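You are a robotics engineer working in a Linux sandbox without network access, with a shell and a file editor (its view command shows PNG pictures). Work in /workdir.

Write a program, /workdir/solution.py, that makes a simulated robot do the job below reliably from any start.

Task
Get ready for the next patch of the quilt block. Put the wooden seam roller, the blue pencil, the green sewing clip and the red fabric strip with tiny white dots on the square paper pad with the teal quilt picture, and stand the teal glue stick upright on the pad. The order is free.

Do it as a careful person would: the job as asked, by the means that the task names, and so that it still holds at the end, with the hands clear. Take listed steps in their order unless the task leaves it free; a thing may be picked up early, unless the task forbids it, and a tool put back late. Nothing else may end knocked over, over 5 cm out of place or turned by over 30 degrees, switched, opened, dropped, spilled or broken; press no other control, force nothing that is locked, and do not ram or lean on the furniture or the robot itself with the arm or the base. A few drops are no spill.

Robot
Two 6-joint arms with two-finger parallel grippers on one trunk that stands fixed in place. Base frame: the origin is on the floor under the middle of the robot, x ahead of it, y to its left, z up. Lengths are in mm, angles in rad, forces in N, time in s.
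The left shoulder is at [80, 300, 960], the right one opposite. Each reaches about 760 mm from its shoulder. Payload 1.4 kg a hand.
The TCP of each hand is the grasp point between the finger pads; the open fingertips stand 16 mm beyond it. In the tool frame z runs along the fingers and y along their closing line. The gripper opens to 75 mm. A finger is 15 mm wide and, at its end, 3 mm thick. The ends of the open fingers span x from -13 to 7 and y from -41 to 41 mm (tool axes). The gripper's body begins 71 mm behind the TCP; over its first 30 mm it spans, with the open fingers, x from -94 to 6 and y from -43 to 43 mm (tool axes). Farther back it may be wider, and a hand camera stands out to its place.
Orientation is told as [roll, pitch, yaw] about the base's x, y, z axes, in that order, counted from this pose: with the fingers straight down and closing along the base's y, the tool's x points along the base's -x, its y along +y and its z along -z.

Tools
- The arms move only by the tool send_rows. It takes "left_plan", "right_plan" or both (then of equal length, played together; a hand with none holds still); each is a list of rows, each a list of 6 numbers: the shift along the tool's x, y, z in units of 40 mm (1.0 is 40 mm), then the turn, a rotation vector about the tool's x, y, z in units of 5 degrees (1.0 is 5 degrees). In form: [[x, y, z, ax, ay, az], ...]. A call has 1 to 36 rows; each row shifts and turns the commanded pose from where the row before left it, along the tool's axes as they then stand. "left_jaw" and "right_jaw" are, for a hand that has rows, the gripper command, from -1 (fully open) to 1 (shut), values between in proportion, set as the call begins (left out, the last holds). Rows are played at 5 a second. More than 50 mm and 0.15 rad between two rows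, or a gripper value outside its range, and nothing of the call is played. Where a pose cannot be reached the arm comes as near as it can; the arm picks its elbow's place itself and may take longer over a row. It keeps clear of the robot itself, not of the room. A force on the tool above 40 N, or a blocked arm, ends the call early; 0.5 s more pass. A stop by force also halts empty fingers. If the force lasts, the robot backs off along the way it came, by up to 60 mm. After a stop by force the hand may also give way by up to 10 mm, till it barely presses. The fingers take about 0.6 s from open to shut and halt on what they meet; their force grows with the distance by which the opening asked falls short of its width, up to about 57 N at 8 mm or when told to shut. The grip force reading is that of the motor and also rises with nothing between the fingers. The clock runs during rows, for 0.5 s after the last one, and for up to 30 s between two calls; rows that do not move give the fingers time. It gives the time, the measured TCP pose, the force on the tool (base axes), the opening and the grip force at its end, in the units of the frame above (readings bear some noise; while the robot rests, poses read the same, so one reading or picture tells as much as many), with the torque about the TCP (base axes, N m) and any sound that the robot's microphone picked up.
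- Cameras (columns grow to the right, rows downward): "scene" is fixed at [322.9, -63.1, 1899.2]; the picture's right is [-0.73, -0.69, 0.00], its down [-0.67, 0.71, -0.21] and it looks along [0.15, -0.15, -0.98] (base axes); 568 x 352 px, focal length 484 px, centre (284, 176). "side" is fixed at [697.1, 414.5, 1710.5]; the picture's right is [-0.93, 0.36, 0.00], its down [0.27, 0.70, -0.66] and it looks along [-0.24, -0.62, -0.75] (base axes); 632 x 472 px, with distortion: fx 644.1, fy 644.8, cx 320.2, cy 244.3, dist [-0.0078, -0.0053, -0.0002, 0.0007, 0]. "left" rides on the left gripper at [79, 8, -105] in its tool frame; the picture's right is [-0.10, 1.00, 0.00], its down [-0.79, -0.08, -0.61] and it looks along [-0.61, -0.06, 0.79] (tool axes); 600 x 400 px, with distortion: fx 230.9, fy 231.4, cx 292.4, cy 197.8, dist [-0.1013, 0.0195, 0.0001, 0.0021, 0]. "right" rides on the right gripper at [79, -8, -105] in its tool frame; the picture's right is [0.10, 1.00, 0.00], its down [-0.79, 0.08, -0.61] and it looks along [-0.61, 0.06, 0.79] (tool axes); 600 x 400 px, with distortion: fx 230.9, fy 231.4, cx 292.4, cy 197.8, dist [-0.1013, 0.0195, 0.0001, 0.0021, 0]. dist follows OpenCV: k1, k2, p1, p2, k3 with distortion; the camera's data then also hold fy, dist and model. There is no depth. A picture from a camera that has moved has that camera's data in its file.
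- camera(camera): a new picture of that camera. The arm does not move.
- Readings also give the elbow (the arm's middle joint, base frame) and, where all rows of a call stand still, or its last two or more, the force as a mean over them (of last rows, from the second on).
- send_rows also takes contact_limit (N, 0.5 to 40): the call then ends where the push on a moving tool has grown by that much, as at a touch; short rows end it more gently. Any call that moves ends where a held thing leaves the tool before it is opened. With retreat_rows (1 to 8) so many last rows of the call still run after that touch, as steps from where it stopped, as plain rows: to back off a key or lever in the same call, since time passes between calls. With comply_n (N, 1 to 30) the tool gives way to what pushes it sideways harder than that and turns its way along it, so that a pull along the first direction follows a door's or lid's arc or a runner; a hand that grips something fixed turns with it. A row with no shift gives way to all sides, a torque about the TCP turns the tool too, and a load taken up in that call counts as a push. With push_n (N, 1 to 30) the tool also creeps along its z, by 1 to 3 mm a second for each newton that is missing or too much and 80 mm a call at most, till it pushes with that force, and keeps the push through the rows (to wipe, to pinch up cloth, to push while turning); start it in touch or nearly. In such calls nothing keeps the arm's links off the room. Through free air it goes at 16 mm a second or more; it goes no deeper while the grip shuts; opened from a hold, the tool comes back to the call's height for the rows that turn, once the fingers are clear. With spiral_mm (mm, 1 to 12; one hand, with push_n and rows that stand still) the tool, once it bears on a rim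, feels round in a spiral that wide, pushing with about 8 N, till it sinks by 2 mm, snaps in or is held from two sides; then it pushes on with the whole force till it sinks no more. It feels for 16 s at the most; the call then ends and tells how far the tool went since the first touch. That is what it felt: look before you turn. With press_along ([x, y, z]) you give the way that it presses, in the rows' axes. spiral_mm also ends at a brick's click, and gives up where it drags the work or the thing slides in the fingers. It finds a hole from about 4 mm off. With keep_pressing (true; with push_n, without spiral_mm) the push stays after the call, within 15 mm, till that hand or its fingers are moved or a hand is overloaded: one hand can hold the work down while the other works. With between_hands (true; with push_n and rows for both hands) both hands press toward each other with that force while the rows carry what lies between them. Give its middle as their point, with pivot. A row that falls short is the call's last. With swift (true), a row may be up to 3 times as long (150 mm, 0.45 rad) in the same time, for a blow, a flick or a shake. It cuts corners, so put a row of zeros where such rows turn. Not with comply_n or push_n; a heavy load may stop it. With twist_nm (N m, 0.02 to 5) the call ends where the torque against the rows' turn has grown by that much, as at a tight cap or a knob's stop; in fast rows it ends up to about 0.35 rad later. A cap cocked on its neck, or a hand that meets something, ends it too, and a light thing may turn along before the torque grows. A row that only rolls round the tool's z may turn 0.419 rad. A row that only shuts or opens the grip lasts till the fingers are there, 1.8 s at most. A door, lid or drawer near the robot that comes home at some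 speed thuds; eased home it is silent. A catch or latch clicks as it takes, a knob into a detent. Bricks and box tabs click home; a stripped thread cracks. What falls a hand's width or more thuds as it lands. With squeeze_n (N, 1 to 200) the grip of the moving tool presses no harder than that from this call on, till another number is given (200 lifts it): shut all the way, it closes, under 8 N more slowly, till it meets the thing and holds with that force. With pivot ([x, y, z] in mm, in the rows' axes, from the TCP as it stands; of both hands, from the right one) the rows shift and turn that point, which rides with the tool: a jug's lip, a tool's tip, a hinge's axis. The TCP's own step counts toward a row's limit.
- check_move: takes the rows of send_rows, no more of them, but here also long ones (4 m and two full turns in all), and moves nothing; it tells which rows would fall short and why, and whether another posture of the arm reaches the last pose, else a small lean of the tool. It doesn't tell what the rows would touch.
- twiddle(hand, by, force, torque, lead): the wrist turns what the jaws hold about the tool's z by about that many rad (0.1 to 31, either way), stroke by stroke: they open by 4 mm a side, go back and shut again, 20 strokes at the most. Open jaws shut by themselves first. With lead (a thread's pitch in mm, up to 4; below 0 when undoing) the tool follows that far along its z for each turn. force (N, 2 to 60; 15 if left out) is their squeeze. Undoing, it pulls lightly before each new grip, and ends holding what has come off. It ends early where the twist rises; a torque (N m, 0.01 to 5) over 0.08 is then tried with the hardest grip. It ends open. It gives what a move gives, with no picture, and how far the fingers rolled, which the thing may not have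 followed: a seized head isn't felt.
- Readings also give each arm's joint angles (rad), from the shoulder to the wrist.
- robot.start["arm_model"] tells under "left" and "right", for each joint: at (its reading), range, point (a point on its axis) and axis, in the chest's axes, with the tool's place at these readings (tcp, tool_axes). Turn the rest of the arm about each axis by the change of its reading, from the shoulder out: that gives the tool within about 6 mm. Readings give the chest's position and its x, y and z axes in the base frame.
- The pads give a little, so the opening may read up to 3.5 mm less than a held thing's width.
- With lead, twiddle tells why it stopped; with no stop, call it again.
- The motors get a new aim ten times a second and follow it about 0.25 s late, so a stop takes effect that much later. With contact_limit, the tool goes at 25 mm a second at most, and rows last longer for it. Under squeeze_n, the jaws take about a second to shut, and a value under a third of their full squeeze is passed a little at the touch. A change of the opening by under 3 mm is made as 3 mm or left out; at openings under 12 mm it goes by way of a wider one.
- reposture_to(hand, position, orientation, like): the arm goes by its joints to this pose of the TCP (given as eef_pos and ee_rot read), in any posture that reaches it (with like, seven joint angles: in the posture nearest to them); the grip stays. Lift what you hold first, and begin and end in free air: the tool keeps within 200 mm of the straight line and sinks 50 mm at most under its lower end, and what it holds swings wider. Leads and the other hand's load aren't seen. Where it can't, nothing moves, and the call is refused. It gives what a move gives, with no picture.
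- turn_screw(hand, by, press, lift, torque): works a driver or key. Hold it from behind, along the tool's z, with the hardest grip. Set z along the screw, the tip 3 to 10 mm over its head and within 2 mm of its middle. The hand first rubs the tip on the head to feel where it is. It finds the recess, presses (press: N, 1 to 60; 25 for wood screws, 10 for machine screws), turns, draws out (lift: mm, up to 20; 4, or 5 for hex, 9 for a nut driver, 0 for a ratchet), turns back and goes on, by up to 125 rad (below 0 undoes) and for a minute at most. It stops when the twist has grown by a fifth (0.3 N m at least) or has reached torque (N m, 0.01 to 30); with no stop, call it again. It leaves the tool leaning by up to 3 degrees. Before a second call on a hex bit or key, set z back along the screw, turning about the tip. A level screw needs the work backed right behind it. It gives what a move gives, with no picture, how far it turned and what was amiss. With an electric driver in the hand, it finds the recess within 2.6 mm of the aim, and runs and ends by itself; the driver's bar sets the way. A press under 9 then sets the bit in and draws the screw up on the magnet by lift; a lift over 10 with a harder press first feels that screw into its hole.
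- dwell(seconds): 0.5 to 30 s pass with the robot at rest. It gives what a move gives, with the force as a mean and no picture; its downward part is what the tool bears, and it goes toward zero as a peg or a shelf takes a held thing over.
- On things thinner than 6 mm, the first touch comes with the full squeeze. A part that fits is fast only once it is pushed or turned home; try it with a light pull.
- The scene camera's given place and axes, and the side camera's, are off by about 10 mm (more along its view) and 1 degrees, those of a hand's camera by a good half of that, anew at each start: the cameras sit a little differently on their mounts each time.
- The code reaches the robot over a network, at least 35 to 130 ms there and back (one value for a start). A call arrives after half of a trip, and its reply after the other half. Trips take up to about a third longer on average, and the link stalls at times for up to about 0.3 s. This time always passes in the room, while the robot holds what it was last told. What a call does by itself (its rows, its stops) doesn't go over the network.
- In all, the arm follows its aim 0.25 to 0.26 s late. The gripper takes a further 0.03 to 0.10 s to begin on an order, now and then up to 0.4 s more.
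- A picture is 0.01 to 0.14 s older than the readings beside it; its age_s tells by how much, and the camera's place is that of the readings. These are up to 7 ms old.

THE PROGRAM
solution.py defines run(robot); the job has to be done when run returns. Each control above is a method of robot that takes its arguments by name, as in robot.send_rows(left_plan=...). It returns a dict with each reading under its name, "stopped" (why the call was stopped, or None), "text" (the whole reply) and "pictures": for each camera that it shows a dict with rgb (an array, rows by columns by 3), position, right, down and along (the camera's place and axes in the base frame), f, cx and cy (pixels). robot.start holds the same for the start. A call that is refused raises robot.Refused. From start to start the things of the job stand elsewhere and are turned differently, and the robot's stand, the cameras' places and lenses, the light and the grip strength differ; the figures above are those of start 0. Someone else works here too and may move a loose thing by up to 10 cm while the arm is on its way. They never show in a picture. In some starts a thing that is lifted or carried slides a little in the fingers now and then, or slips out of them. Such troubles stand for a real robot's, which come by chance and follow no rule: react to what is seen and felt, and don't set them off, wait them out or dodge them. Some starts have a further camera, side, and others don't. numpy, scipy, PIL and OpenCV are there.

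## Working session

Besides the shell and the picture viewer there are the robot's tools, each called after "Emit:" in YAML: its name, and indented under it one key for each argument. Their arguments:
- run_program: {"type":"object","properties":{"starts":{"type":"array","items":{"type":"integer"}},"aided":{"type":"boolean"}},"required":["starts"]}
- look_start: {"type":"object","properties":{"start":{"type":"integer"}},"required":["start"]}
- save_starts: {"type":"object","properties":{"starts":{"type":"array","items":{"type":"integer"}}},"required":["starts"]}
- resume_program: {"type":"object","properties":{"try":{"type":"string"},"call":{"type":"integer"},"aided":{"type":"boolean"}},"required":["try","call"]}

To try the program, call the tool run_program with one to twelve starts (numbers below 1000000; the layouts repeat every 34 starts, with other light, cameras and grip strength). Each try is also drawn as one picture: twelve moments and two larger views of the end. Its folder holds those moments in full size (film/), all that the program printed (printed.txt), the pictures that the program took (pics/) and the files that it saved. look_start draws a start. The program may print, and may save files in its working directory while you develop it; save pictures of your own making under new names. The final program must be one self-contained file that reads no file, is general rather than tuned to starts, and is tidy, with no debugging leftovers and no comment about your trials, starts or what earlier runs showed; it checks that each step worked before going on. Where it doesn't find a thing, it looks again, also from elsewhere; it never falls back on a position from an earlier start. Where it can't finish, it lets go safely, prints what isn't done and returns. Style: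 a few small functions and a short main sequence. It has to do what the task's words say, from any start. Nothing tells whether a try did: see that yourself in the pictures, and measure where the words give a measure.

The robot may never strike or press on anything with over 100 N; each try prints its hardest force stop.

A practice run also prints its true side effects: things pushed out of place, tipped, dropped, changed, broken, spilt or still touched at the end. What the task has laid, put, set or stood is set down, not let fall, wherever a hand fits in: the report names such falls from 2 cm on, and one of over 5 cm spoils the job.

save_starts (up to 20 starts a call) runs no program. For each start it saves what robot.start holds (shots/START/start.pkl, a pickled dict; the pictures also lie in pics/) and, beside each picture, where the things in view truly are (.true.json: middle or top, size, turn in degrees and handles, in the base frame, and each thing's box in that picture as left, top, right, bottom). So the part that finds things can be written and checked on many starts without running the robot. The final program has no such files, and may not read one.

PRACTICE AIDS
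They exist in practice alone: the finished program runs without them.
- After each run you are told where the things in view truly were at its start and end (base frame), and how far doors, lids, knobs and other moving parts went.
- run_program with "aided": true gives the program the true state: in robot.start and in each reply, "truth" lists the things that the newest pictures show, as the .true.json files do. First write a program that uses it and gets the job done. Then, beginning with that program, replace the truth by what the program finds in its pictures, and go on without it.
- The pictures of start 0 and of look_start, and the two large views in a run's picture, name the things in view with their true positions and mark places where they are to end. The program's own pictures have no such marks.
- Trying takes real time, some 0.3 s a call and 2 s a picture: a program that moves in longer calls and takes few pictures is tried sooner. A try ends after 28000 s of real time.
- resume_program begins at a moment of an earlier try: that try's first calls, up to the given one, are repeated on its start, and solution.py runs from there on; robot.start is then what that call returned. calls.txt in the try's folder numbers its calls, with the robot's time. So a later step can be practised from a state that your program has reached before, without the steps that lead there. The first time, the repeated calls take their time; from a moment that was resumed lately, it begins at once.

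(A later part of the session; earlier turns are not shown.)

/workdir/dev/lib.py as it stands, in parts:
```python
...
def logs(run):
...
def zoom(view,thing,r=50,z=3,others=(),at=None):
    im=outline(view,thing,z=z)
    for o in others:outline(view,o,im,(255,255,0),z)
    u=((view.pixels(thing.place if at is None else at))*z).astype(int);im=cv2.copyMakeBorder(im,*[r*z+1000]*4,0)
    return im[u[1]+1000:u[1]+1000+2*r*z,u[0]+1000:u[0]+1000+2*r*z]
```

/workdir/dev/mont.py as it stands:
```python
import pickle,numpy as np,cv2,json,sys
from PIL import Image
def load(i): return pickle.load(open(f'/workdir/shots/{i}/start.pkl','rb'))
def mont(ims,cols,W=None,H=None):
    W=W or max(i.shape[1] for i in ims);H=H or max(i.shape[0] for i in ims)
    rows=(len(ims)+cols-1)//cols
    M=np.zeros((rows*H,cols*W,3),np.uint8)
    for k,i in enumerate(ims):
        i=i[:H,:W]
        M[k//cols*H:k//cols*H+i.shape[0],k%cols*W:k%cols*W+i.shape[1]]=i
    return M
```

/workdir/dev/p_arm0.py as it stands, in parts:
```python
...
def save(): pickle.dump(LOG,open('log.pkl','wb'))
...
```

```bash
cd /workdir/dev && cat p_main.py dbg.py ed.py lib.py
```

```text
# ---------------------------------------------------------------- the job

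class Job:
    """The robot, and what is known of the table."""

    def __init__(self, robot):
        self.robot, self.random = robot, np.random.default_rng(0)
        self.arms = [Arm(robot, "left"), Arm(robot, "right")]
        self.ready = []                         # the arms whose errors are known
        self.scene = self.pad = None
        self.things = dict.fromkeys(KINDS)

    def obstacles(self, *but):
        kinds = [thing.kind for thing in but]
        return np.vstack([np.zeros((0, 4))] + [t.balls() for t in self.things.values() if t and t.kind not in kinds])

    def park(self):
        for arm in self.arms:
            arm.park()

    def done(self, kind):
        thing = self.things[kind]
        return bool(thing) and thing.upright == (kind is GLUE) and thing.margin(self.pad) > (0 if thing.upright else -8)


def find_pad(job):
    """Finds the pad, and sets the scene camera right by its print."""
    for _ in range(3):
        job.park()
        view = photo(job.robot, "scene")
        _, pad = match_cover(view, WORK_LOW, WORK_HIGH, rad(np.arange(0, 360, 6)))
        job.scene, job.pad, share = fit_cover(view, pad, (15, rad(0.3)), (100, 1))
        if share > 0.4:
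            return True
    return False


def follow_pad(job):
    """Takes a new scene picture with the arms out of the way, and keeps up with the pad."""
    job.park()
    job.scene = replace(job.scene, rgb=photo(job.robot, "scene").rgb)
    _, match = match_cover(job.scene, job.pad.middle - 130, job.pad.middle + 130, rad(np.arange(0, 360, 6)))
    (_, old, old_share), (_, new, new_share) = (fit_cover(job.scene, pad, (0, 0), (10, 0.1)) for pad in (job.pad, match))
    job.pad = new if new_share > old_share + 0.1 else old


def search(job, kind):
    """Looks for a thing with the hand cameras: where it last was, then all over the table."""
    last = job.things[kind]
    sweep = sorted(np.array(list(product((400.0, 560.0), np.arange(-450, 500, 150)))),
                   key=lambda spot: np.linalg.norm(spot - (last.xy if last else job.pad.middle)))
    for spot, count in [*([(last.xy, 3)] if last else []), *((spot, 1) for spot in sweep)]:
        arm, other = job.arms if spot[1] > 0 else job.arms[::-1]
        other.park()
        for pose in lookouts(arm, spot, count):
            arm.move(pose, step=40, opening=WIDE)
            thing = find(arm.look(), kind, last, job.pad)
            if thing:
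                return thing
    return None


def measure_arms(job):
    """Calibrates each arm, again if the fit is poor or the pad has moved meanwhile; drops one that never fits."""
    for arm in job.arms:
        for _ in range(3):
            pad = job.pad
            fits = calibrate(arm, pad)
            follow_pad(job)
            if fits and np.linalg.norm(job.pad.middle - pad.middle) < 3:
                job.ready.append(arm)
                break


def survey(job, doubtful):
    """Looks where the things are. Those in doubt that the scene camera does not show are searched for."""
    follow_pad(job)
    for kind in KINDS:
        seen = find(job.scene, kind, job.things[kind], job.pad)
        if seen or kind in doubtful:
            job.things[kind] = seen or search(job, kind)
    job.park()


def overlook(arm, pose, thing):
    """Looks at a thing from travel height, with the hand turned as in a pose and far enough back to see all of it."""
    heading, pitch, _ = Rotation.from_matrix(pose[1] @ FINGERS_DOWN).as_euler("ZYX")
    places = at_height(pose[0][:2] - np.arange(30, 200, 15)[:, None] * unit(heading), TRAVEL)
    axes = tool_axes(np.full(len(places), heading), np.clip(-pitch, rad(12), rad(30)))
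    places, axes = arm.pose_at(arm.nearest_joints(places, axes))
    top_rows = arm.camera.pixels((thing.balls()[:, :3] - places[:, None]) @ axes)[..., 1].min(1)
    best = np.minimum(top_rows, 45).argmax()
    arm.rise()
    return arm.move((places[best], axes[best]), opening=thing.kind.opening)


def approach(job, move):
    """Comes down on a thing, looking on the way. Gives it as the fingers will turn it, or None if that fails."""
    arm, kind = move.arm, move.thing.kind
    thing = replace(move.thing, yaw=move.thing.yaw + move.skew)
    limit = grip_cost(job, move, thing) + 15
    for near in False, True, True, True:
        pose = move.hold.tool_pose(thing)
        arrived = arm.hop(raised(pose, 80 if thing.upright else 45)) if near else overlook(arm, pose, thing)
        seen = arrived and find(arm.look(), kind, job.things[kind], job.pad)
        if not seen:
            return None
        job.things[kind] = seen
        turned = 0 if seen.upright else wrap(seen.yaw + move.skew - thing.yaw, 2 * np.pi if kind is GLUE else np.pi)
        before, thing = thing, replace(seen, yaw=thing.yaw + turned)
        if thing.upright != before.upright or grip_cost(job, move, thing) > limit:
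            return None
        if near and np.linalg.norm(thing.xy - before.xy) < 16 and abs(turned) < rad(15):
            return replace(thing, xy=(thing.xy + before.xy) / 2) if thing.upright else thing
    return None


def pick(arm, thing, hold):
    """Shuts the fingers on a thing. Gives the hold that came of it, or None if they missed."""
    pose, (least, most) = hold.tool_pose(thing), thing.kind.width
    if thing.upright:
        arm.move(raised(pose, 4), step=12)
        arm.settle(pose)
    else:
        arm.touch_down(pose, 12 if thing.kind is STRIP else 4)      # cloth is swept up from the table
    arm.grip(0)
    place, axes = arm.pose
    return Hold((thing.place - place) @ axes * [1, 0, 1], hold.axes) if least <= arm.opening <= most else None


def holding(arm, kind):
    return arm.opening > 0.4 * kind.width[0]


def carry(arm, hold, goal, obstacles):
    """Takes the held thing over its goal, as low as clears what lies on the way."""
    start, end = arm.pose, hold.tool_pose(goal)
    load = np.r_[hand_balls(arm.opening), carried(goal.kind.balls, hold.origin, hold.axes)]
    for lift in 22, 30, 40, 55, 80, 120:
        stops = raised(start, lift + PAD_TOP - TABLE), raised(end, lift + PAD_TOP - goal.ground)
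        balls = carried(load, *glide(arm.base, *stops, 20))
        if min(gap(balls, obstacles).min(), (balls[..., 2] - balls[..., 3]).min() - PAD_TOP) > 15:
            break
    return all(arm.move(stop, step) and holding(arm, goal.kind) for stop, step in zip(stops, (8, 18)))


def deliver(job, arm, thing, hold, goal):
    """Sets the held thing down at its goal, or back if the way is blocked. Gives where it should now be."""
    for target in goal, thing:
        if carry(arm, hold, target, job.obstacles(thing)) or not holding(arm, thing.kind):
            break
    place, axes = arm.pose
    below = replace(target, xy=(place + axes @ hold.origin)[:2]).on(job.pad)
    target = target if np.linalg.norm(below.xy - target.xy) < 25 else below
    if holding(arm, thing.kind):
        arm.touch_down(hold.tool_pose(target), 4)
    return target


def transfer(job, move):
    """Does one move and looks at what came of it; False if the thing is out of sight."""
    arm, kind = move.arm, move.thing.kind
    thing = approach(job, move)
    if not thing:
        return False
    hold = pick(arm, thing, move.hold)
    expected = deliver(job, arm, thing, hold, move.goal) if hold else thing
    arm.grip(kind.opening)
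    pose = arm.pose
    arm.move(raised(pose, 55), step=10)
    overlook(arm, pose, expected)
    seen = find(arm.look(), kind, expected, job.pad)
    job.things[kind] = seen or expected
    return bool(seen)


def work(job):
    """Moves one thing after the other, till a look at all of them finds nothing left to try."""
    tries, doubtful = dict.fromkeys(KINDS, 7), KINDS
    while True:
        survey(job, doubtful)
        todo = [job.things[kind] for kind in KINDS if job.things[kind] and tries[kind] and not job.done(kind)]
        if todo:
            tries[todo[0].kind] -= 1
            move = plan(job, todo)
            doubtful = () if move and transfer(job, move) else (todo[0].kind,)
        elif doubtful == KINDS:
            return
        else:
            doubtful = KINDS


def run(robot):
    job = Job(robot)
    if find_pad(job):
        measure_arms(job)
    if job.ready:
        work(job)
    job.park()
    left = [kind.name for kind in KINDS if not job.done(kind)]
    print("Not on the pad: " + ", ".join(left) if left else "All five things are on the pad.")


# ================= DEV ONLY
import pickle,time as _time
np.set_printoptions(precision=1,suppress=True,linewidth=220)
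LOG=[];ST=dict(truth={},t=0,job=None,tp=None,pad0=None,out=open('dbg.txt','w'))
def P(*a):print('%6.1f'%ST['t'],*a,file=ST['out'],flush=True)
class Spy:
    def __init__(s,r):s.r=r;s.start=r.start;s.Refused=r.Refused;s.note(r.start)
    def note(s,o):
        if o.get('time_s') is not None:ST['t']=o['time_s']
        if o.get('truth'):
            ST['truth']={t['name']:t for t in o['truth']}
            if ST['tp'] is None and 'foundation paper pad' in ST['truth']:
                t=ST['truth']['foundation paper pad'];ST['tp']=Pad(np.array(t['centre'][:2]),rad(t['yaw']))
        return o
    def camera(s,**k):return s.note(s.r.camera(**k))
    def send_rows(s,**k):
        o=s.note(s.r.send_rows(**k));ST['reply']=o
        ex=[l for l in o['text'].split('\n') if l and not l.startswith(('left_','right_','chest','time_s','left joints','right joints'))]
        if o['stopped'] or ex:P('   STOP',o['stopped'],ex)
        return o
def _true(kind):
    t=ST['truth'].get({'fabric strip':'dotted fabric strip'}.get(kind.name,kind.name))
    if not t or ST['tp'] is None or ST['pad0'] is None:return None
    y=rad(t.get('yaw',0))+ST['pad0'].yaw-ST['tp'].yaw;xy=ST['pad0'].outward(ST['tp'].inward(np.array(t['centre'][:2])))
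    if 'own_corners' in t:
        c=np.array(t['own_corners'])[:,:2];d=c[2]+c[3]-c[0]-c[1];y=np.arctan2(d[1],d[0])+ST['pad0'].yaw-ST['tp'].yaw
    return xy+(kind is ROLLER)*10*unit(y),y,t
def _keep(tag,view,**k):
    LOG.append(dict(tag=tag,view=dict(view.__dict__,rgb=cv2.imencode('.png',view.rgb.astype(np.uint8))[1]),truth=ST['truth'],t=ST['t'],**k));return len(LOG)-1
def _wrap(name):
    def deco(f):
        g=globals()[name];globals()[name]=lambda *a,**k:f(g,*a,**k)
    return deco
def _d(t):return t and dict(t.__dict__,kind=t.kind.name)
@_wrap('find')
def _(g,view,kind,last,pad,*a):
    r=g(view,kind,last,pad,*a);sc=view.place[2]>1400;tr=_true(kind)
    i=_keep('find',view,kind=kind.name,last=_d(last),pad=pad.__dict__,true=tr,got=_d(r),scene=sc) if not sc or kind is STRIP else -1
    s='  find#%d %s %s:'%(i,'scene' if sc else 'hand',kind.name.split()[-1]);bad=r is None
    if r:
        s+=' %s %4.0f%s c%.2f m%.0f'%(r.xy,np.degrees(wrap(r.yaw)),' up'*r.upright,contrast(evidence(view,kind,pad),r),r.margin(pad))
        if tr:
            e=(r.xy-tr[0])@turn(2,tr[1])[:2,:2];s+=' err %s %.0f'%(e,np.degrees(wrap(r.yaw-tr[1],2*np.pi if kind is ROLLER else np.pi))*(not r.upright));bad=np.linalg.norm(e)>9
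    else:s+=' NONE true %s'%(tr and (tr[0],np.degrees(tr[1]).round(),tr[2]['centre'][2],tr[2].get('tilt')),)
    if bad or not sc:P(s+' <<<<'*int(bad))
    return r
@_wrap('find_pad')
def _(g,job):
    r=g(job);ST['job']=job;ST['pad0']=job.pad;P('pad',job.pad.middle,np.degrees(job.pad.yaw),r);return r
@_wrap('follow_pad')
def _(g,job):
    p=job.pad;r=g(job)
    if np.linalg.norm(job.pad.middle-p.middle)>2:P('PAD MOVED',job.pad.middle-p.middle,np.degrees(job.pad.yaw-p.yaw))
    return r
@_wrap('sight_pad')
def _(g,view,pad):
    r=g(view,pad);ST.setdefault('sights',[]).append('s' if r else '-')
    if not r:_keep('nosight',view,pad=pad.__dict__)
    return r
@_wrap('fit_errors')
def _(g,arm,pad,sightings,tips):
    r=g(arm,pad,sightings,tips)
    P('cal',arm.side,''.join(ST.pop('sights')),'share %.2f'%r,'tips',abs(arm.camera.nudged(arm.errors[9:]).pixels(FINGERTIPS)-tips).max().round(1),np.degrees(arm.errors[:6]),arm.errors[6:12],np.degrees(arm.errors[12:]));return r
_pk=Arm.park
def _p(s):
    n=abs(s.reading-PARKED*[np.sign(s.base[1]),1,1,1,1,1]).max();_pk(s)
    e=s.reading-PARKED*[np.sign(s.base[1]),1,1,1,1,1]
    if n>.08 and abs(e).max()>.05:P('  PARK off',np.degrees(e))
Arm.park=_p
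@_wrap('plan')
def _(g,job,todo):
    m=g(job,todo)
    if not m:P('NO PLAN',todo[0]);return m
    a=Rotation.from_matrix(m.hold.tool_pose(m.thing)[1]@FINGERS_DOWN).as_euler('ZYX',degrees=True)
    P('PLAN',m.thing.kind.name,m.arm.side,'tilt %.0f lean %.0f skew %.0f'%(-a[1],a[2],np.degrees(m.skew)),m.thing.xy,'->',m.goal.xy,'%.0f m%.0f'%(np.degrees(wrap(m.goal.yaw)),m.goal.margin(job.pad)))
    return m
_td=Arm.touch_down
def _t(s,pose,press,*a):
    r=_td(s,pose,press,*a);P('  touch err',s.pose[0]-pose[0],'lag',s.pose[0]-s.pose_at(s.aim)[0],'level %.1f'%np.degrees(s.pose[1][2,1]),'w',s.opening);return r
Arm.touch_down=_t
def _peek(tag,kind):
    if PEEK:
        ST['job'].robot.camera(camera='scene');tr=_true(kind);a=ST['arm']
        if tr:P('  %s TRUE'%tag,tr[0],'%.0f'%np.degrees(wrap(tr[1])),{k:tr[2][k] for k in('tilt','foot_top_z','top_z','lies_open') if k in tr[2]},'INHAND',(np.r_[tr[0],tr[2]['centre'][2]]-a.pose[0]-a.pose[1]@ST['hold'].origin)@turn(2,Rotation.from_matrix(a.pose[1]@FINGERS_DOWN).as_euler('ZYX')[0]))
        _keep(tag,a.look(),kind=kind.name,true=_true(kind),pose=a.pose,opening=a.opening)
@_wrap('pick')
def _(g,arm,thing,hold):
    ST['arm']=arm;h=g(arm,thing,hold);P('  pick w',arm.opening,ST['reply'][arm.side+'_finger_force'],h and h.origin-hold.origin);return h
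@_wrap('carry')
def _(g,arm,hold,goal,*a):
    ST['hold']=hold;r=g(arm,hold,goal,*a);P('  carried',r,'w',arm.opening,'over',arm.pose[0]-hold.tool_pose(goal)[0]);_peek('carried',goal.kind);return r
_run=run
def run(robot):
    t0=_time.time()
    try:_run(Spy(robot))
    finally:
        pickle.dump(LOG,open('log.pkl','wb'));print('sim %.0f s, real %.0f s'%(ST['t'],_time.time()-t0))
PEEK=True
def sub(f,a,b,new):
    s=open(f).read();i=s.index(a);j=s.index(b,i) if b else len(s);open(f,'w').write(s[:i]+new+s[j:])
def rep(f,a,b):
    s=open(f).read();assert a in s,a;open(f,'w').write(s.replace(a,b))
from mont import *
import time
for f in ('p_head','p_view','p_pad','p_kin','p_things','p_arm','p_plan','p_main'): exec(open(f'/workdir/dev/{f}.py').read())
np.set_printoptions(precision=2,suppress=True,linewidth=200)
def V(d): 
    d=dict(d);d['rgb']=np.asarray(d['rgb'],np.float32);return View(**d)
KN={k.name:k for k in KINDS}
def logs(run):
    import glob
    L=pickle.load(open(glob.glob(f'/workdir/runs/{run}/log.pkl')[0],'rb'))
    for l in L:
        l['view']=V(dict(l['view'],rgb=cv2.imdecode(l['view']['rgb'],1)))
        for k in('last','got'):
            if l.get(k):l[k]=Thing(**dict(l[k],kind=KN[l[k]['kind']]))
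        if l.get('pad'):l['pad']=Pad(**l['pad'])
    return L
def outline(view,thing,im=None,col=(255,0,255),z=1):
    im=cv2.resize(view.rgb.astype(np.uint8),None,fx=z,fy=z,interpolation=cv2.INTER_CUBIC) if im is None else im
    if thing:
        for p in thing.kind.parts:cv2.polylines(im,[cv2.convexHull(np.round(((view.pixels(thing.points(p))+.5)*z-.5)*16).astype(np.int32))],True,col,1,cv2.LINE_AA,4)
    return im
def zoom(view,thing,r=50,z=3,others=(),at=None):
    im=outline(view,thing,z=z)
    for o in others:outline(view,o,im,(255,255,0),z)
    u=((view.pixels(thing.place if at is None else at))*z).astype(int);im=cv2.copyMakeBorder(im,*[r*z+1000]*4,0)
    return im[u[1]+1000:u[1]+1000+2*r*z,u[0]+1000:u[0]+1000+2*r*z]
```

```bash
cd /workdir/dev && cat mont.py; ls ../runs | tail -30; ls ../runs/010_start4 ../runs/010_start4/film | head -60; cat ../runs/010_start4/dbg.txt | cut -c1-210
```

```text
import pickle,numpy as np,cv2,json,sys
from PIL import Image
def load(i): return pickle.load(open(f'/workdir/shots/{i}/start.pkl','rb'))
def mont(ims,cols,W=None,H=None):
    W=W or max(i.shape[1] for i in ims);H=H or max(i.shape[0] for i in ims)
    rows=(len(ims)+cols-1)//cols
    M=np.zeros((rows*H,cols*W,3),np.uint8)
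    for k,i in enumerate(ims):
        i=i[:H,:W]
        M[k//cols*H:k//cols*H+i.shape[0],k%cols*W:k%cols*W+i.shape[1]]=i
    return M
005_start16
006_start16
007_start0
007_start1
007_start12
007_start19
007_start2
007_start3
007_start5
007_start7
008_start12
008_start19
008_start3
008_start7
009_start10
009_start11
009_start12
009_start3
009_start4
009_start6
009_start8
009_start9
010_start12
010_start13
010_start14
010_start15
010_start17
010_start18
010_start3
010_start4
../runs/010_start4:
calls.txt
dbg.txt
film
film.png
log.pkl
pics
printed.txt
solution.py

../runs/010_start4/film:
00_0s.png
01_24s.png
02_55s.png
03_89s.png
04_105s.png
05_138s.png
06_162s.png
07_203s.png
08_249s.png
09_307s.png
10_355s.png
11_385s.png
   7.0 pad [402.7 116.5] 16.49206539938373 True
  46.2 cal left ssssss share 0.81 tips 0.2 [ 0.3  0.1  0.   1.2  0.8 -1. ] [ 18.7 -13.4   0.7   6.4  -2.1  -6.4] [ 0.2 -0.6 -0.1]
  96.0 cal right ssssss share 0.82 tips 0.2 [-0.4  0.   1.1  3.3  2.1 -0.3] [ 33.9 -17.3   1.3   1.2  -0.5   2.1] [-0.1  0.   0.2]
 105.0 PLAN fabric strip right tilt 35 lean -0 skew 0 [561.6 -37. ] -> [441.3  81.1] -119 m6
 116.8   find#1 hand strip: [559.6 -36.8]  172 c0.85 m-131 err [ 1.7 -0.5] -2
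 120.8   find#2 hand strip: [559.2 -39.7]  172 c0.84 m-134 err [ 1.5 -3.5] -2
 126.0   touch err [ 0.4 -0.8  1.3] lag [-0.9 -0.1  6. ] level 0.3 w 49.9
 128.2   pick w 1.6 56.1 [1.6 0.  0.4]
 138.1   carried True w 1.6 over [ 3.5 -2.3 26.1]
 138.1   carried TRUE [448.   77.9] 75 {'top_z': 950.0, 'lies_open': 0.51} INHAND [ 0.9 -3.3  4.7]
 146.0   touch err [1.7 2.7 1.4] lag [3.7 0.9 3.3] level -0.2 w 1.6
 154.2   find#4 hand strip: NONE true (array([434.9,  89.8]), np.float64(71.0), 914.0, None) <<<<
 162.3 PAD MOVED [-8.5  5.6] -0.1698930155010651
 162.3   find#5 scene strip: NONE true (array([434.9,  89.8]), np.float64(71.0), 914.0, None) <<<<
 167.5   find#6 hand strip: [438.7  84.7] -109 c0.67 m-1 err [-3.5 -5.3] 1
 172.5 PLAN sewing clip left tilt 30 lean 0 skew 0 [378.1 -74.7] -> [430.8 189.1] -14 m21
 183.9   find#7 hand clip: [380.9 -73.7]   20 c0.88 m-97 err [ 1.3 -1.5] 2
 187.9   find#8 hand clip: [380.9 -70.5]   17 c0.89 m-93 err [2.2 1.6] -2
 192.5   touch err [-0.6  0.7  3.3] lag [-0.  -0.6  1.9] level -0.2 w 32.2
 194.5   pick w 11.3 56.3 [ 1.5 -0.   2.8]
 203.2   carried True w 11.3 over [ 0.3 -0.3 28.1]
 203.2   carried TRUE [429.1 186.8] -14 {'tilt': 1, 'foot_top_z': [936.0, 945.0]} INHAND [-1.4 -2.5  2.2]
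 210.0   touch err [ 1.4 -0.7 -2.3] lag [ 1.6 -0.2  7.5] level 0.1 w 11.3
 218.2   find#10 hand clip: [431.8 188.9]  -14 c0.86 m21 err [0.5 1.3] -0
 222.6   find#11 scene strip: NONE true (array([434.9,  89.8]), np.float64(71.0), 914.0, None) <<<<
 222.6 PLAN pencil right tilt 30 lean -0 skew 0 [ 387. -203.] -> [389.9 120.8] 91 m12
 229.1   find#12 hand pencil: [ 390. -202.]    1 c0.88 m-241 err [1.4 2.4] 0
 233.4   find#13 hand pencil: [ 379.  -204.1]    0 c0.93 m-241 err [12.4  4.5] -0 <<<<
 239.4   touch err [ 0.5 -0.2  0.2] lag [1.9 0.1 6.9] level 0.0 w 28.1
 241.4   pick w 6.0 55.6 [ 1.5  0.  -0.6]
 254.0   carried True w 6.0 over [ 2.2 -2.  33.5]
 254.0   carried TRUE [394.6 125.5] -90 {'tilt': 2, 'foot_top_z': [936.0, 947.0]} INHAND [ 6.7 -2.4 -3.2]
 261.6   touch err [-0.3  0.5  3.2] lag [2.4 1.2 5.1] level -0.4 w 6.0
 270.1   find#15 hand pencil: [390.7 131.8]   91 c0.88 m1 err [-2.4  1.2] -0
 277.8 PAD MOVED [-3.6  1. ] -0.13251857878219764
 277.8   find#16 scene strip: NONE true (array([429.9,  90.8]), np.float64(70.0), 914.0, None) <<<<
 277.8 PLAN seam roller left tilt 15 lean -0 skew 0 [440.2 364.8] -> [345.  119.2] 106 m18
 282.4   find#17 hand roller: [437.7 366.8] -146 c0.87 m-158 err [-1.5 -3.1] 0
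 286.0   find#18 hand roller: [437.1 367.6] -145 c0.87 m-160 err [-1.5 -4.1] 1
 290.7   touch err [0.6 0.  1.3] lag [ 1.2 -1.5  3.7] level -0.3 w 49.7
 292.8   pick w 26.9 55.5 [ 0.8 -0.   1. ]
 306.6   carried True w 26.9 over [-0.5  0.5 27.3]
 306.6   carried TRUE [346.  119.7] 105 {'tilt': 4, 'foot_top_z': [928.0, 961.0]} INHAND [ 0.5  1.6 -1.5]
 313.1   touch err [ 0.4 -0.9  0.7] lag [-0.  -0.5  4.6] level 0.4 w 26.9
 321.0   find#20 hand roller: [343.6 116.7]  104 c0.87 m20 err [0.4 1.4] -1
 327.4 PAD MOVED [-2.9 -2.1] -0.12063334971483217
 327.4 PLAN glue stick left tilt 40 lean 0 skew -20 [630. 113.] -> [410.7 155.5] -14 m48
 337.2   find#22 hand stick: [628. 111.]    0 up c0.91 m-149 err [-0.5  0.3] 0
 339.8   find#23 hand stick: [628. 111.]    0 up c0.92 m-149 err [-0.5  0.3] 0
 347.9   pick w 22.5 56.2 [-1.3 -0.  -1.6]
 354.8   carried True w 22.5 over [ 0.5  0.3 27.9]
 354.8   carried TRUE [410.3 155.6] -85 {'tilt': 0, 'foot_top_z': [936.0, 1016.0]} INHAND [-0.7 -0.4 -8.5]
 361.2   touch err [ 2.1 -0.5 -1.8] lag [ 0.4 -1.   4.6] level -0.0 w 22.5
 369.1   find#25 hand stick: [411.9 156.3]  -14 up c0.87 m46 err [-1.8 -1.3] 0
 373.9   find#-1 scene clip: NONE true (array([425.1, 185.7]), np.float64(-14.0), 911.0, 0) <<<<
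 373.9   find#-1 scene stick: NONE true (array([413.3, 154.6]), np.float64(-84.0), 947.0, 0) <<<<
 373.9   find#-1 scene clip: NONE true (array([425.1, 185.7]), np.float64(-14.0), 911.0, 0) <<<<
 379.0   find#28 hand clip: [425.3 186.2]  -10 c0.87 m21 err [0.1 0.5] 3
 379.0   find#-1 scene stick: NONE true (array([413.3, 154.6]), np.float64(-84.0), 947.0, 0) <<<<
 380.6   find#29 hand stick: [410.9 156.5]  -14 up c0.85 m47 err [-2.2 -2.2] 0
```

```bash
cd /workdir/dev && export OMP_NUM_THREADS=1 OPENBLAS_NUM_THREADS=1 && cat > t19.py <<'E'
from lib import *
import sys
ims=[]
for run in sys.argv[1:]:
    L=logs(run)
    S=[l for l in L if l.get('kind')=='fabric strip']
    car=[i for i,l in enumerate(S) if l['tag']=='carried']
    if not car: continue
    row=[]
    l=S[car[0]];row.append(cv2.resize(l['view'].rgb.astype(np.uint8)[60:360,140:440],(240,240)))
    aft=S[car[0]+1:]
    h=[l for l in aft if not l.get('scene',True)][:1]+[l for l in aft if l.get('scene')][-1:]
    for l in h:
        t=l['true'];at=np.r_[t[0],907] if t else l['last'].place
        row.append(zoom(l['view'],l['got'],r=60 if not l['scene'] else 30,z=2 if not l['scene'] else 4,at=at))
    ims+=row
    print(run,[l['true'] and {k:l['true'][2].get(k) for k in('top_z','lies_open')} for l in h])
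Image.fromarray(mont(ims,6,240,240)).save('z.png')
E
python3 t19.py 010_start3 010_start4 010_start12 010_start13 010_start14 010_start15 010_start17 010_start18
```

```text
010_start3 [{'top_z': 926.0, 'lies_open': 0.59}, {'top_z': 926.0, 'lies_open': 0.64}]
010_start4 [{'top_z': 925.0, 'lies_open': 0.61}, {'top_z': 925.0, 'lies_open': 0.65}]
010_start12 [{'top_z': 926.0, 'lies_open': 0.52}, {'top_z': 925.0, 'lies_open': 0.6}]
010_start13 [{'top_z': 925.0, 'lies_open': 0.62}, {'top_z': 925.0, 'lies_open': 0.6}]
010_start14 [{'top_z': 925.0, 'lies_open': 0.68}, {'top_z': 925.0, 'lies_open': 0.65}]
010_start15 [{'top_z': 925.0, 'lies_open': 0.59}, {'top_z': 925.0, 'lies_open': 0.61}]
010_start17 [{'top_z': 926.0, 'lies_open': 0.63}, {'top_z': 926.0, 'lies_open': 0.65}]
010_start18 [{'top_z': 925.0, 'lies_open': 0.71}, {'top_z': 925.0, 'lies_open': 0.71}]
```

View /workdir/dev/z.png

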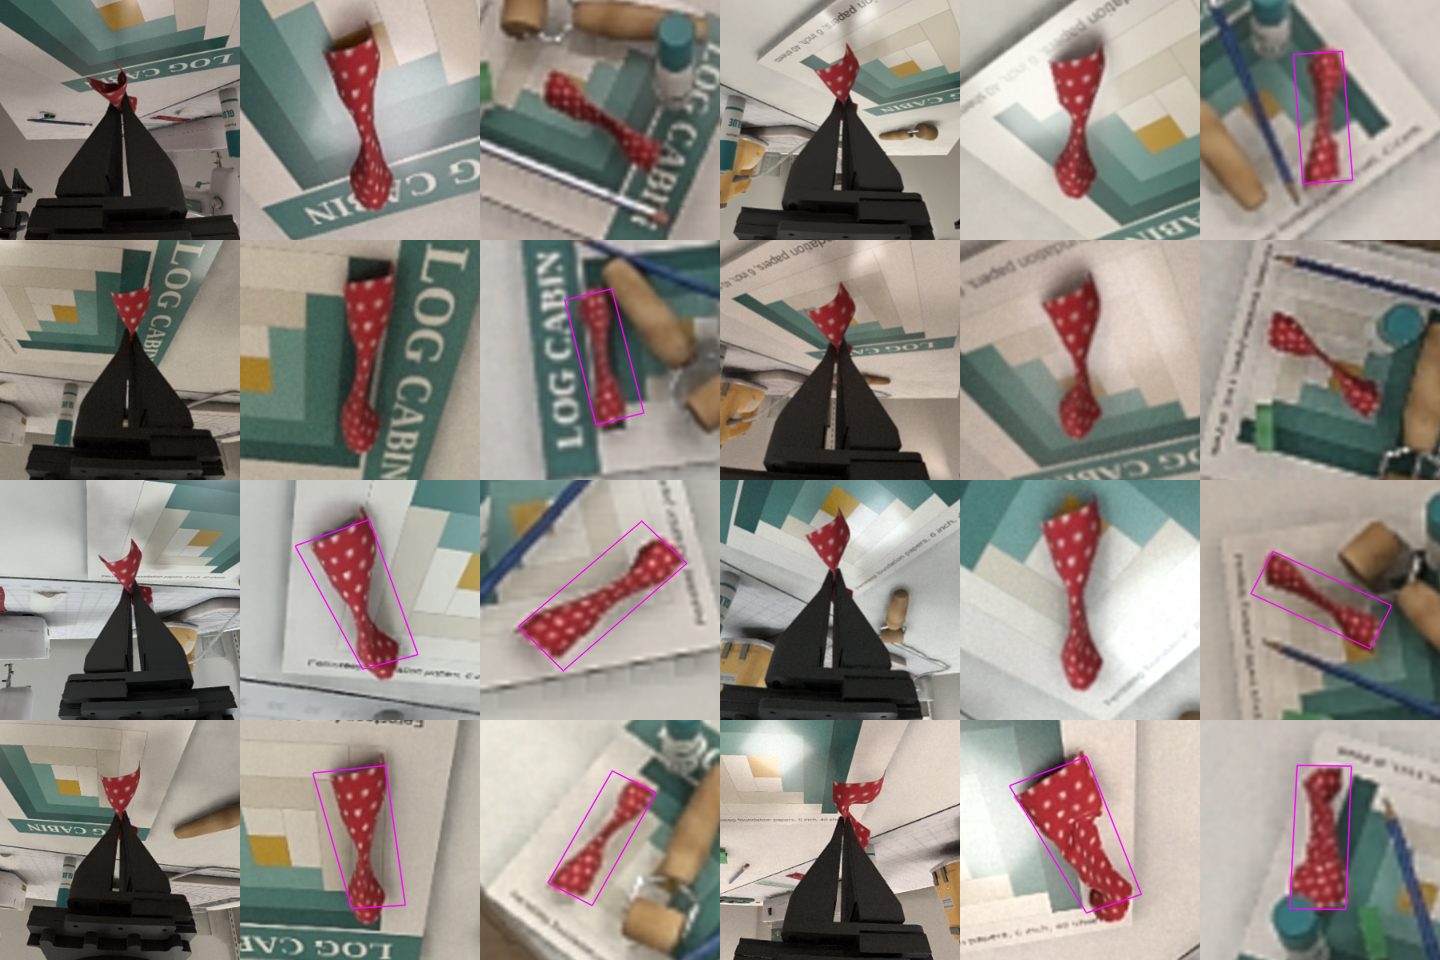

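```bash
cd /workdir/dev && cat e5.py; echo ------; cat e4.py; echo -----; cat ../runs/008_start3/printed.txt | head -40; grep -h -E "strip|touch|pick" ../runs/010_start*/dbg.txt | grep -A2 -E "find#2 hand" | cut -c1-150
```

```text
def _run(robot):
    job=Job(robot);find_pad(job)
    t=find(job.scene,STRIP,None,job.pad);home=t
    arm=job.arms[0 if t.xy[1]>0 else 1];ST['arm']=arm
    calibrate(arm,job.pad)
    bearing=np.arctan2(*(t.xy-arm.base[:2])[::-1]);side=1 if wrap(bearing-t.yaw,np.pi)>0 else -1
    VAR=[('A',26,0,8,0),('B',26,0,20,0),('C',28,0,2,8),('D',50,0,12,0),('E',40,40,12,0),('F',40,40,2,8),('G',18,0,14,0),('H',50,0,2,8)]
    for name,op,skew,press,push in VAR*2:
        def pose_for(t):
            hd=bearing+wrap(t.yaw-bearing,np.pi)+side*rad(skew)
            for tilt in range(10,51,5):
                R=tool_axes(hd,rad(tilt));p=np.r_[t.xy,900.5]-R@LOWEST_TIP
                if joint_room(arm.joints_for((p+40*UP,R)))>0.12:break
            return (p,R),tilt
        pose,tilt=pose_for(t)
        arm.move(raised(pose,50),opening=WIDE);seen=find(arm.look(),STRIP,t,job.pad)
        if not seen:P('lost');break
        t=seen;pose,tilt=pose_for(t);arm.grip(op)
        arm.touch_down(pose,press);lag=arm.lag();t0=ST['t']
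        if push:
            kw=dict(push_n=push,press_along=(-UP@pose[1]).tolist())
            arm.play([arm.aim]*8,**kw);P('   pushed',arm.pose[0]-pose[0],ST['reply'][arm.side+'_force'])
            arm.play([arm.aim]*6,0,**kw);arm.aim=arm.reading
        else:arm.grip(0)
        w=arm.opening;f=ST['reply'][arm.side+'_finger_force'];dt=ST['t']-t0;e=arm.pose[0]-pose[0]
        _keep('closed'+name,arm.look())
        arm.move(raised(pose,45),step=8)
        P('RES',name,'tilt',tilt,'lag %.0f'%lag,'w',w,f,'dt %.1f'%dt,'err',e,'lifted',arm.opening,'OK' if arm.opening>0.5 else 'fail')
        if arm.opening>0.5:
            dyaw=wrap(home.yaw-t.yaw,np.pi);p2=(np.r_[home.xy,900.5]-turn(2,dyaw)@pose[1]@LOWEST_TIP,turn(2,dyaw)@pose[1])
            arm.touch_down(p2,2);t=home;pose=p2
        arm.grip(30);arm.move(raised(pose,30),step=10)
    job.park()
------
def side_pic(robot,tag):
    for c in('side',):
        o=robot.camera(camera=c);LOG.append(dict(tag=tag,side=c,rgb=o['pictures'][c]['rgb'],truth=o['truth'],view=dict(View.of(o['pictures'][c]).__dict__,rgb=o['pictures'][c]['rgb'])))
    return {t['name']:t for t in o['truth']}
def show(T,n):
    t=T.get(n);print('    TRUE',t and {k:t[k] for k in t if k in('centre','yaw','tilt','own_corners','lies_open','top_z','foot_top_z')})
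def xfer(robot,a,name,xy,heads,op,to,dheads,h=0,press=8,carry=30,sq=200,tilts=range(0,55,5),lift=0):
    best=None
    for tilt in tilts:
      for hd in heads:
        for dh in dheads:
            R=tool_axes(hd,rad(tilt));R2=tool_axes(hd+dh,rad(tilt))
            m=min(joint_room(inverse(a.base,np.r_[p,z+h],r)) for p,r in((xy,R),(to,R2)) for z in(900,975))
            if m>0.02 and best is None:best=tilt,R,R2,hd,dh
    if best is None:print(name,'no plan');return
    tilt,R,R2,hd,dh=best;print('=====',name,tilt,np.degrees([hd,dh]))
    tip=np.array([7,0,16.]) if h==0 else np.array([0,0,4.])
    P=lambda xy,z,R:np.r_[xy,z+h]-R@tip
    up=lambda xy,R:np.r_[xy-R[:2,2]*60,1020]
    q=inverse(a.base,up(xy,R),tool_axes(hd,rad(max(tilt,20))));a.swing(np.clip(q,JOINT_LOW,JOINT_HIGH),opening=op)
    a.line(P(xy,945,R),R);a.settle(P(xy,945,R),R);a.look(name+' hover')
    a.line(P(xy,912,R),R,step=8);a.settle(P(xy,912,R),R)
    e=forward(a.base,a.aim_joints())[0]-a.pose[0];e[2]=0
    a.line(P(xy,900-press,R)+e,R,step=4,tag='down');print('   tip err',a.pose[0]-P(xy,900,R));a.look(name+' down')
    a.play([a.aim_joints()]*7,opening=0,squeeze_n=sq,tag='close');print('   tip err',a.pose[0]-P(xy,900,R));a.look(name+' closed')
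    a.line(P(xy,900+carry+8,R),R,step=6,tag='lift');a.look(name+' lifted');show(side_pic(robot,name+' lifted'),name)
    a.line(P(to,900+carry+8,R2),R2,step=15,tag='carry');a.settle(P(to,900+carry,R2),R2);a.look(name+' over');show(side_pic(robot,name+' over'),name)
    a.line(P(to,914,R2),R2,step=5);a.settle(P(to,914,R2),R2)
    e=forward(a.base,a.aim_joints())[0]-a.pose[0];e[2]=0
    a.line(P(to,902+lift,R2)+e,R2,step=3,tag='down');print('   tip err',a.pose[0]-P(to,PAD_TOP,R2))
    a.play([a.aim_joints()]*4,opening=a.opening+14,tag='open');a.look(name+' open')
    a.line(P(to,960,R2)-R2[:,2]*[20,20,0],R2,step=8);a.look(name+' left');show(side_pic(robot,name+' left'),name)
    q=inverse(a.base,up(to,R2),tool_axes(hd+dh,rad(max(tilt,20))));a.swing(np.clip(q,JOINT_LOW,JOINT_HIGH))
def run(robot):
    A,v,pad,T,W,dy=begin(robot)
    a=A['right'];calibrate(a,pad)
    var={16:0,11:1,8:2}[{-20:16,-7:11,-59:8}[int(T['foundation paper pad']['centre'][1])]]
    n='dotted fabric strip';S=lambda u,w:pad.middle+[u,w]
    if var==0:xfer(robot,a,n,W(T[n]['centre']),[dy-.1],26,S(-30,-50),[0,.3],press=14,carry=45)
    if var==1:xfer(robot,a,n,W(T[n]['centre']),[dy-.1],55,S(-30,-50),[0,.3],press=10,carry=45)
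    if var==2:xfer(robot,a,n,W(T[n]['centre']),[dy-.1+1.57,dy-.1-1.57],30,S(-30,-50),[0,.3],press=14,carry=60)
    for n,to,op in(('sewing clip',S(55,-60),40),('pencil',S(0,-5),36)):
        y=rad(T[n]['yaw'])+dy;H=[y,y+np.pi]
        xfer(robot,a,n,W(T[n]['centre']),H,op,to,[-y,np.pi-y])
    n='glue stick';xy=W(T[n]['centre']);b=np.arctan2(*(xy-a.base[:2])[::-1])
    xfer(robot,a,n,xy,[b],60,S(55,50),[.2],h=50,press=2,carry=25,lift=-2)
    a.swing(a.park)
    a=A['left'];calibrate(a,pad);n='seam roller';y=rad(T[n]['yaw'])+dy
    xfer(robot,a,n,W(T[n]['centre'])+unit(y)*10,[y,y+np.pi],55,S(-35,50),[-y,np.pi-y],carry=35)
    a.swing(a.park)
    o=robot.camera(camera='scene');LOG.append(dict(tag='end',view=dict(v.__dict__,rgb=o['pictures']['scene']['rgb']),truth=o['truth']))
    save()
-----
sim 192 s, real 127 s
 103.7   find#2 hand strip: [513.6 -32.8]  171 c0.85 m-106 err [-1.  -6.4] -3
 111.0   touch err [ 1.5 -1.3  1.1] lag [-3.1 -0.1  5.2] level 0.4 w 50.0
 113.4   pick w 1.5 57.8 [ 4.2 -0.  -1.2]
--
 111.2   find#2 hand strip: [582.6 109.4]  172 c0.82 m-85 err [1.7 0.9] -2
 119.8   touch err [0.2 0.1 2.6] lag [-1.5 -3.  11.8] level -0.3 w 49.9
 122.2   pick w 1.6 54.5 [ 3.9 -0.   0.3]
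--
 112.2   find#2 hand strip: [ 544.4 -224.5]  171 c0.85 m-114 err [-2.1 -3.9] -3
 119.7   touch err [-0.7 -0.2  1. ] lag [-2.3  0.6  5.7] level 0.4 w 50.0
 122.3   pick w 1.7 49.6 [1.6 0.  0.2]
--
 108.5   find#2 hand strip: [ 605.6 -271. ]  172 c0.84 m-109 err [ 1.3 -1.8] -3
 113.6   touch err [-0.4 -0.1  1.6] lag [-1.5  0.7  6.6] level 0.3 w 50.0
 116.0   pick w 1.6 56.0 [3.  0.  0.1]
--
 107.9   find#2 hand strip: [ 590.5 -261. ]  171 c0.85 m-190 err [-2.6 -4. ] -3
 113.1   touch err [-0.6  0.3  4.9] lag [-1.2  1.5 10.2] level 8.3 w 50.0
 115.3   pick w 1.4 55.2 [2.6 0.  1.7]
--
 110.0   find#2 hand strip: [543.4 -25.2]  172 c0.83 m-211 err [3.8 1.2] -1
 116.3   touch err [-0.4  0.3  2.6] lag [-0.8 -0.7  5.3] level -0.2 w 49.9
 118.8   pick w 1.6 58.1 [ 4.   0.  -0.1]
--
 120.8   find#2 hand strip: [559.2 -39.7]  172 c0.84 m-134 err [ 1.5 -3.5] -2
 126.0   touch err [ 0.4 -0.8  1.3] lag [-0.9 -0.1  6. ] level 0.3 w 49.9
 128.2   pick w 1.6 56.1 [1.6 0.  0.4]
```

```bash
cd /workdir/runs && grep -h RES 008_start*/dbg.txt | awk '{print $3,$5,$7,$9,$NF}' | sort | awk '{a[$1]=a[$1]" "$2"/"$3"/"$4"/"$5} END{for(k in a)print k,a[k]}' | sort; cat 010_start15/dbg.txt | cut -c1-170 | head -30; cat ../shots/4/pics/*scene.true.json 2>/dev/null | head -c 1500
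```

```text
A  15/-12/1.4/OK 15/0/1.4/OK 30/-11/1.6/OK 30/5/1.4/OK 35/-0/1.6/OK 35/3/0.4/fail
B  15/-1/1.4/OK 15/14/1.4/OK 30/1/1.6/OK 30/18/1.4/OK 30/21/1.6/OK 35/12/1.6/OK
C  15/-2/1.4/OK 15/-20/1.4/OK 25/-6/1.6/OK 30/1/1.6/OK 35/-1/1.6/OK 35/-7/1.6/OK
D  15/-4/1.4/OK 20/-11/1.4/OK 25/-2/1.6/OK 30/-10/1.2/OK 30/-8/1.6/OK 35/-11/1.6/OK
E  20/-11/1.4/OK 20/-5/1.4/OK 25/-1/1.6/OK 25/-7/1.6/OK
F  25/-15/1.4/OK 30/-10/1.6/OK 30/-15/1.4/OK 30/-17/1.6/OK
G  15/-6/0.4/fail 25/-5/1.4/OK 30/-6/1.6/OK
H  15/-17/1.4/OK 25/-18/1.6/OK 30/-17/1.6/OK
   7.0 pad [458.1 -63.8] 192.95135461723922 True
  48.1 cal left ssssss share 0.85 tips 0.1 [ 0.4 -0.2  0.5 -2.3 -1.5 -1.2] [-2.9  5.2  1.6 13.9 -0.9 -5.9] [-0.3 -0.   0.1]
  90.7 cal right ssssss share 0.79 tips 0.1 [ 0.1 -0.1  0.3 -1.2 -1.6  1.2] [ 0.8  7.9  2.7 -1.3  5.9  2.6] [-0.5 -0.2 -0. ]
  99.7 PLAN fabric strip right tilt 20 lean 0 skew 0 [ 547.8 -222. ] -> [473.9 -32.4] -137 m21
 108.2   find#1 hand strip: [ 545.5 -223.7]  171 c0.85 m-114 err [-1.1 -3. ] -3
 112.2   find#2 hand strip: [ 544.4 -224.5]  171 c0.85 m-114 err [-2.1 -3.9] -3
 119.7   touch err [-0.7 -0.2  1. ] lag [-2.3  0.6  5.7] level 0.4 w 50.0
 122.3   pick w 1.7 49.6 [1.6 0.  0.2]
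 130.7   carried True w 1.7 over [ 0.7 -3.1 32.7]
 130.7   carried TRUE [479.1 -33.8] 58 {'top_z': 956.0, 'lies_open': 0.53} INHAND [ 4.4 -1.7  5.1]
 138.7   touch err [1.2 1.9 2.1] lag [ 0.7 -2.3  3.8] level -0.3 w 1.7
 147.3   find#4 hand strip: NONE true (array([479.1, -28.8]), np.float64(414.0), 914.0, None) <<<<
 154.2   find#5 scene strip: NONE true (array([479.1, -28.8]), np.float64(414.0), 914.0, None) <<<<
 160.7   find#6 hand strip: NONE true (array([479.1, -28.8]), np.float64(414.0), 914.0, None) <<<<
 165.2   find#7 hand strip: [482.6 -16.6] -127 c0.50 m11 err [11.9  4.4] -1 <<<<
 173.1 PLAN sewing clip right tilt 15 lean -0 skew 0 [ 351.  -224.2] -> [394.3 -27.6] 88 m28
 182.5   find#8 hand clip: [ 349.7 -226.1]  -93 c0.88 m-60 err [ 1.6 -2.1] 1
 186.2   find#9 hand clip: [ 348.6 -227. ]  -97 c0.91 m-62 err [ 2.6 -3.1] -3
 191.1   touch err [ 0.6 -0.2  0.2] lag [ 1.3 -0.6  6.1] level -0.1 w 32.1
 193.2   pick w 11.2 57.9 [0.3 0.  0.3]
 200.5   carried True w 11.2 over [-1.7 -2.3 23.1]
 200.5   carried TRUE [395.1 -28.7] -93 {'tilt': 1, 'foot_top_z': [927.0, 936.0]} INHAND [ 1.2 -2.4 -1.8]
 206.0   touch err [0.5 0.3 2.3] lag [-0.1 -0.7  7.6] level 0.2 w 11.2
 214.6   find#11 hand clip: [396.8 -18.7]   81 c0.73 m20 err [-7.  -0.6] -7
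 221.7   find#12 scene strip: NONE true (array([479.1, -28.8]), np.float64(414.0), 914.0, None) <<<<
 221.7 PLAN pencil right tilt 20 lean -0 skew 0 [ 476.6 -433.9] -> [421.9 -67.4] -107 m11
 227.1   find#13 hand pencil: [ 475.4 -439.2]   98 c0.89 m-361 err [11.1 -3. ] 0 <<<<
 231.3   find#14 hand pencil: [ 472.6 -434.5]   98 c0.94 m-355 err [ 6.1 -5. ] -0
 239.2   touch err [ 1.4 -0.   1.5] lag [-0.4 -2.5  2.2] level 0.5 w 27.7
 241.3   pick w 6.1 58.3 [-0.3  0.   1.3]
{"time_s": 0.0, "things": [{"name": "dotted fabric strip", "centre": [539.0, -26.0, 902.0], "corners": [[582.0, -11.0, 900.0], [490.0, -2.0, 900.0], [496.0, -38.0, 900.0], [588.0, -48.0, 900.0]], "top_z": 905.0, "own_corners": [[490.0, -2.0, 900.0], [496.0, -38.0, 900.0], [588.0, -48.0, 900.0], [582.0, -11.0, 900.0]], "lies_open": 1.0, "box": [340, 153, 380, 173]}, {"name": "foundation paper pad", "centre": [385.0, 128.0, 903.0], "size": [184.0, 190.0, 7.0], "yaw": 16.0, "tilt": 0, "foot_top_z": [900.0, 907.0], "box": [238, 88, 334, 180]}, {"name": "seam roller", "centre": [431.0, 380.0, 911.0], "size": [124.0, 48.0, 23.0], "yaw": -147.0, "tilt": 3, "foot_top_z": [896.0, 926.0], "box": [266, 30, 283, 53]}, {"name": "pencil", "centre": [371.0, -188.0, 904.0], "size": [172.0, 8.0, 8.0], "yaw": -180.0, "tilt": 9, "foot_top_z": [899.0, 908.0], "box": [293, 230, 357, 257]}, {"name": "sewing clip", "centre": [360.0, -61.0, 904.0], "size": [34.0, 12.0, 8.0], "yaw": 18.0, "tilt": 0, "foot_top_z": [900.0, 908.0]}, {"name": "glue stick", "centre": [610.0, 120.0, 942.0], "size": [25.0, 25.0, 80.0], "yaw": -90.0, "tilt": 0, "foot_top_z": [902.0, 982.0], "box": [358, 97, 370, 110]}, {"name": "seam roller wheel", "centre": [380.0, 346.0, 915.0], "moves": "turns", "axis": [0.55, -0.84, 0.0], "pivot": [380.0, 346.0, 915.0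], "now": 9.5, "shut_open": [0.0, 360.0]}, {"name": "glue stick cap", "centre": [610.0, 120.0, 982.0], "size": [25.0, 24.0, 35.0], "yaw": -90.0, "tilt": 0, "foot_top_z": [96
```

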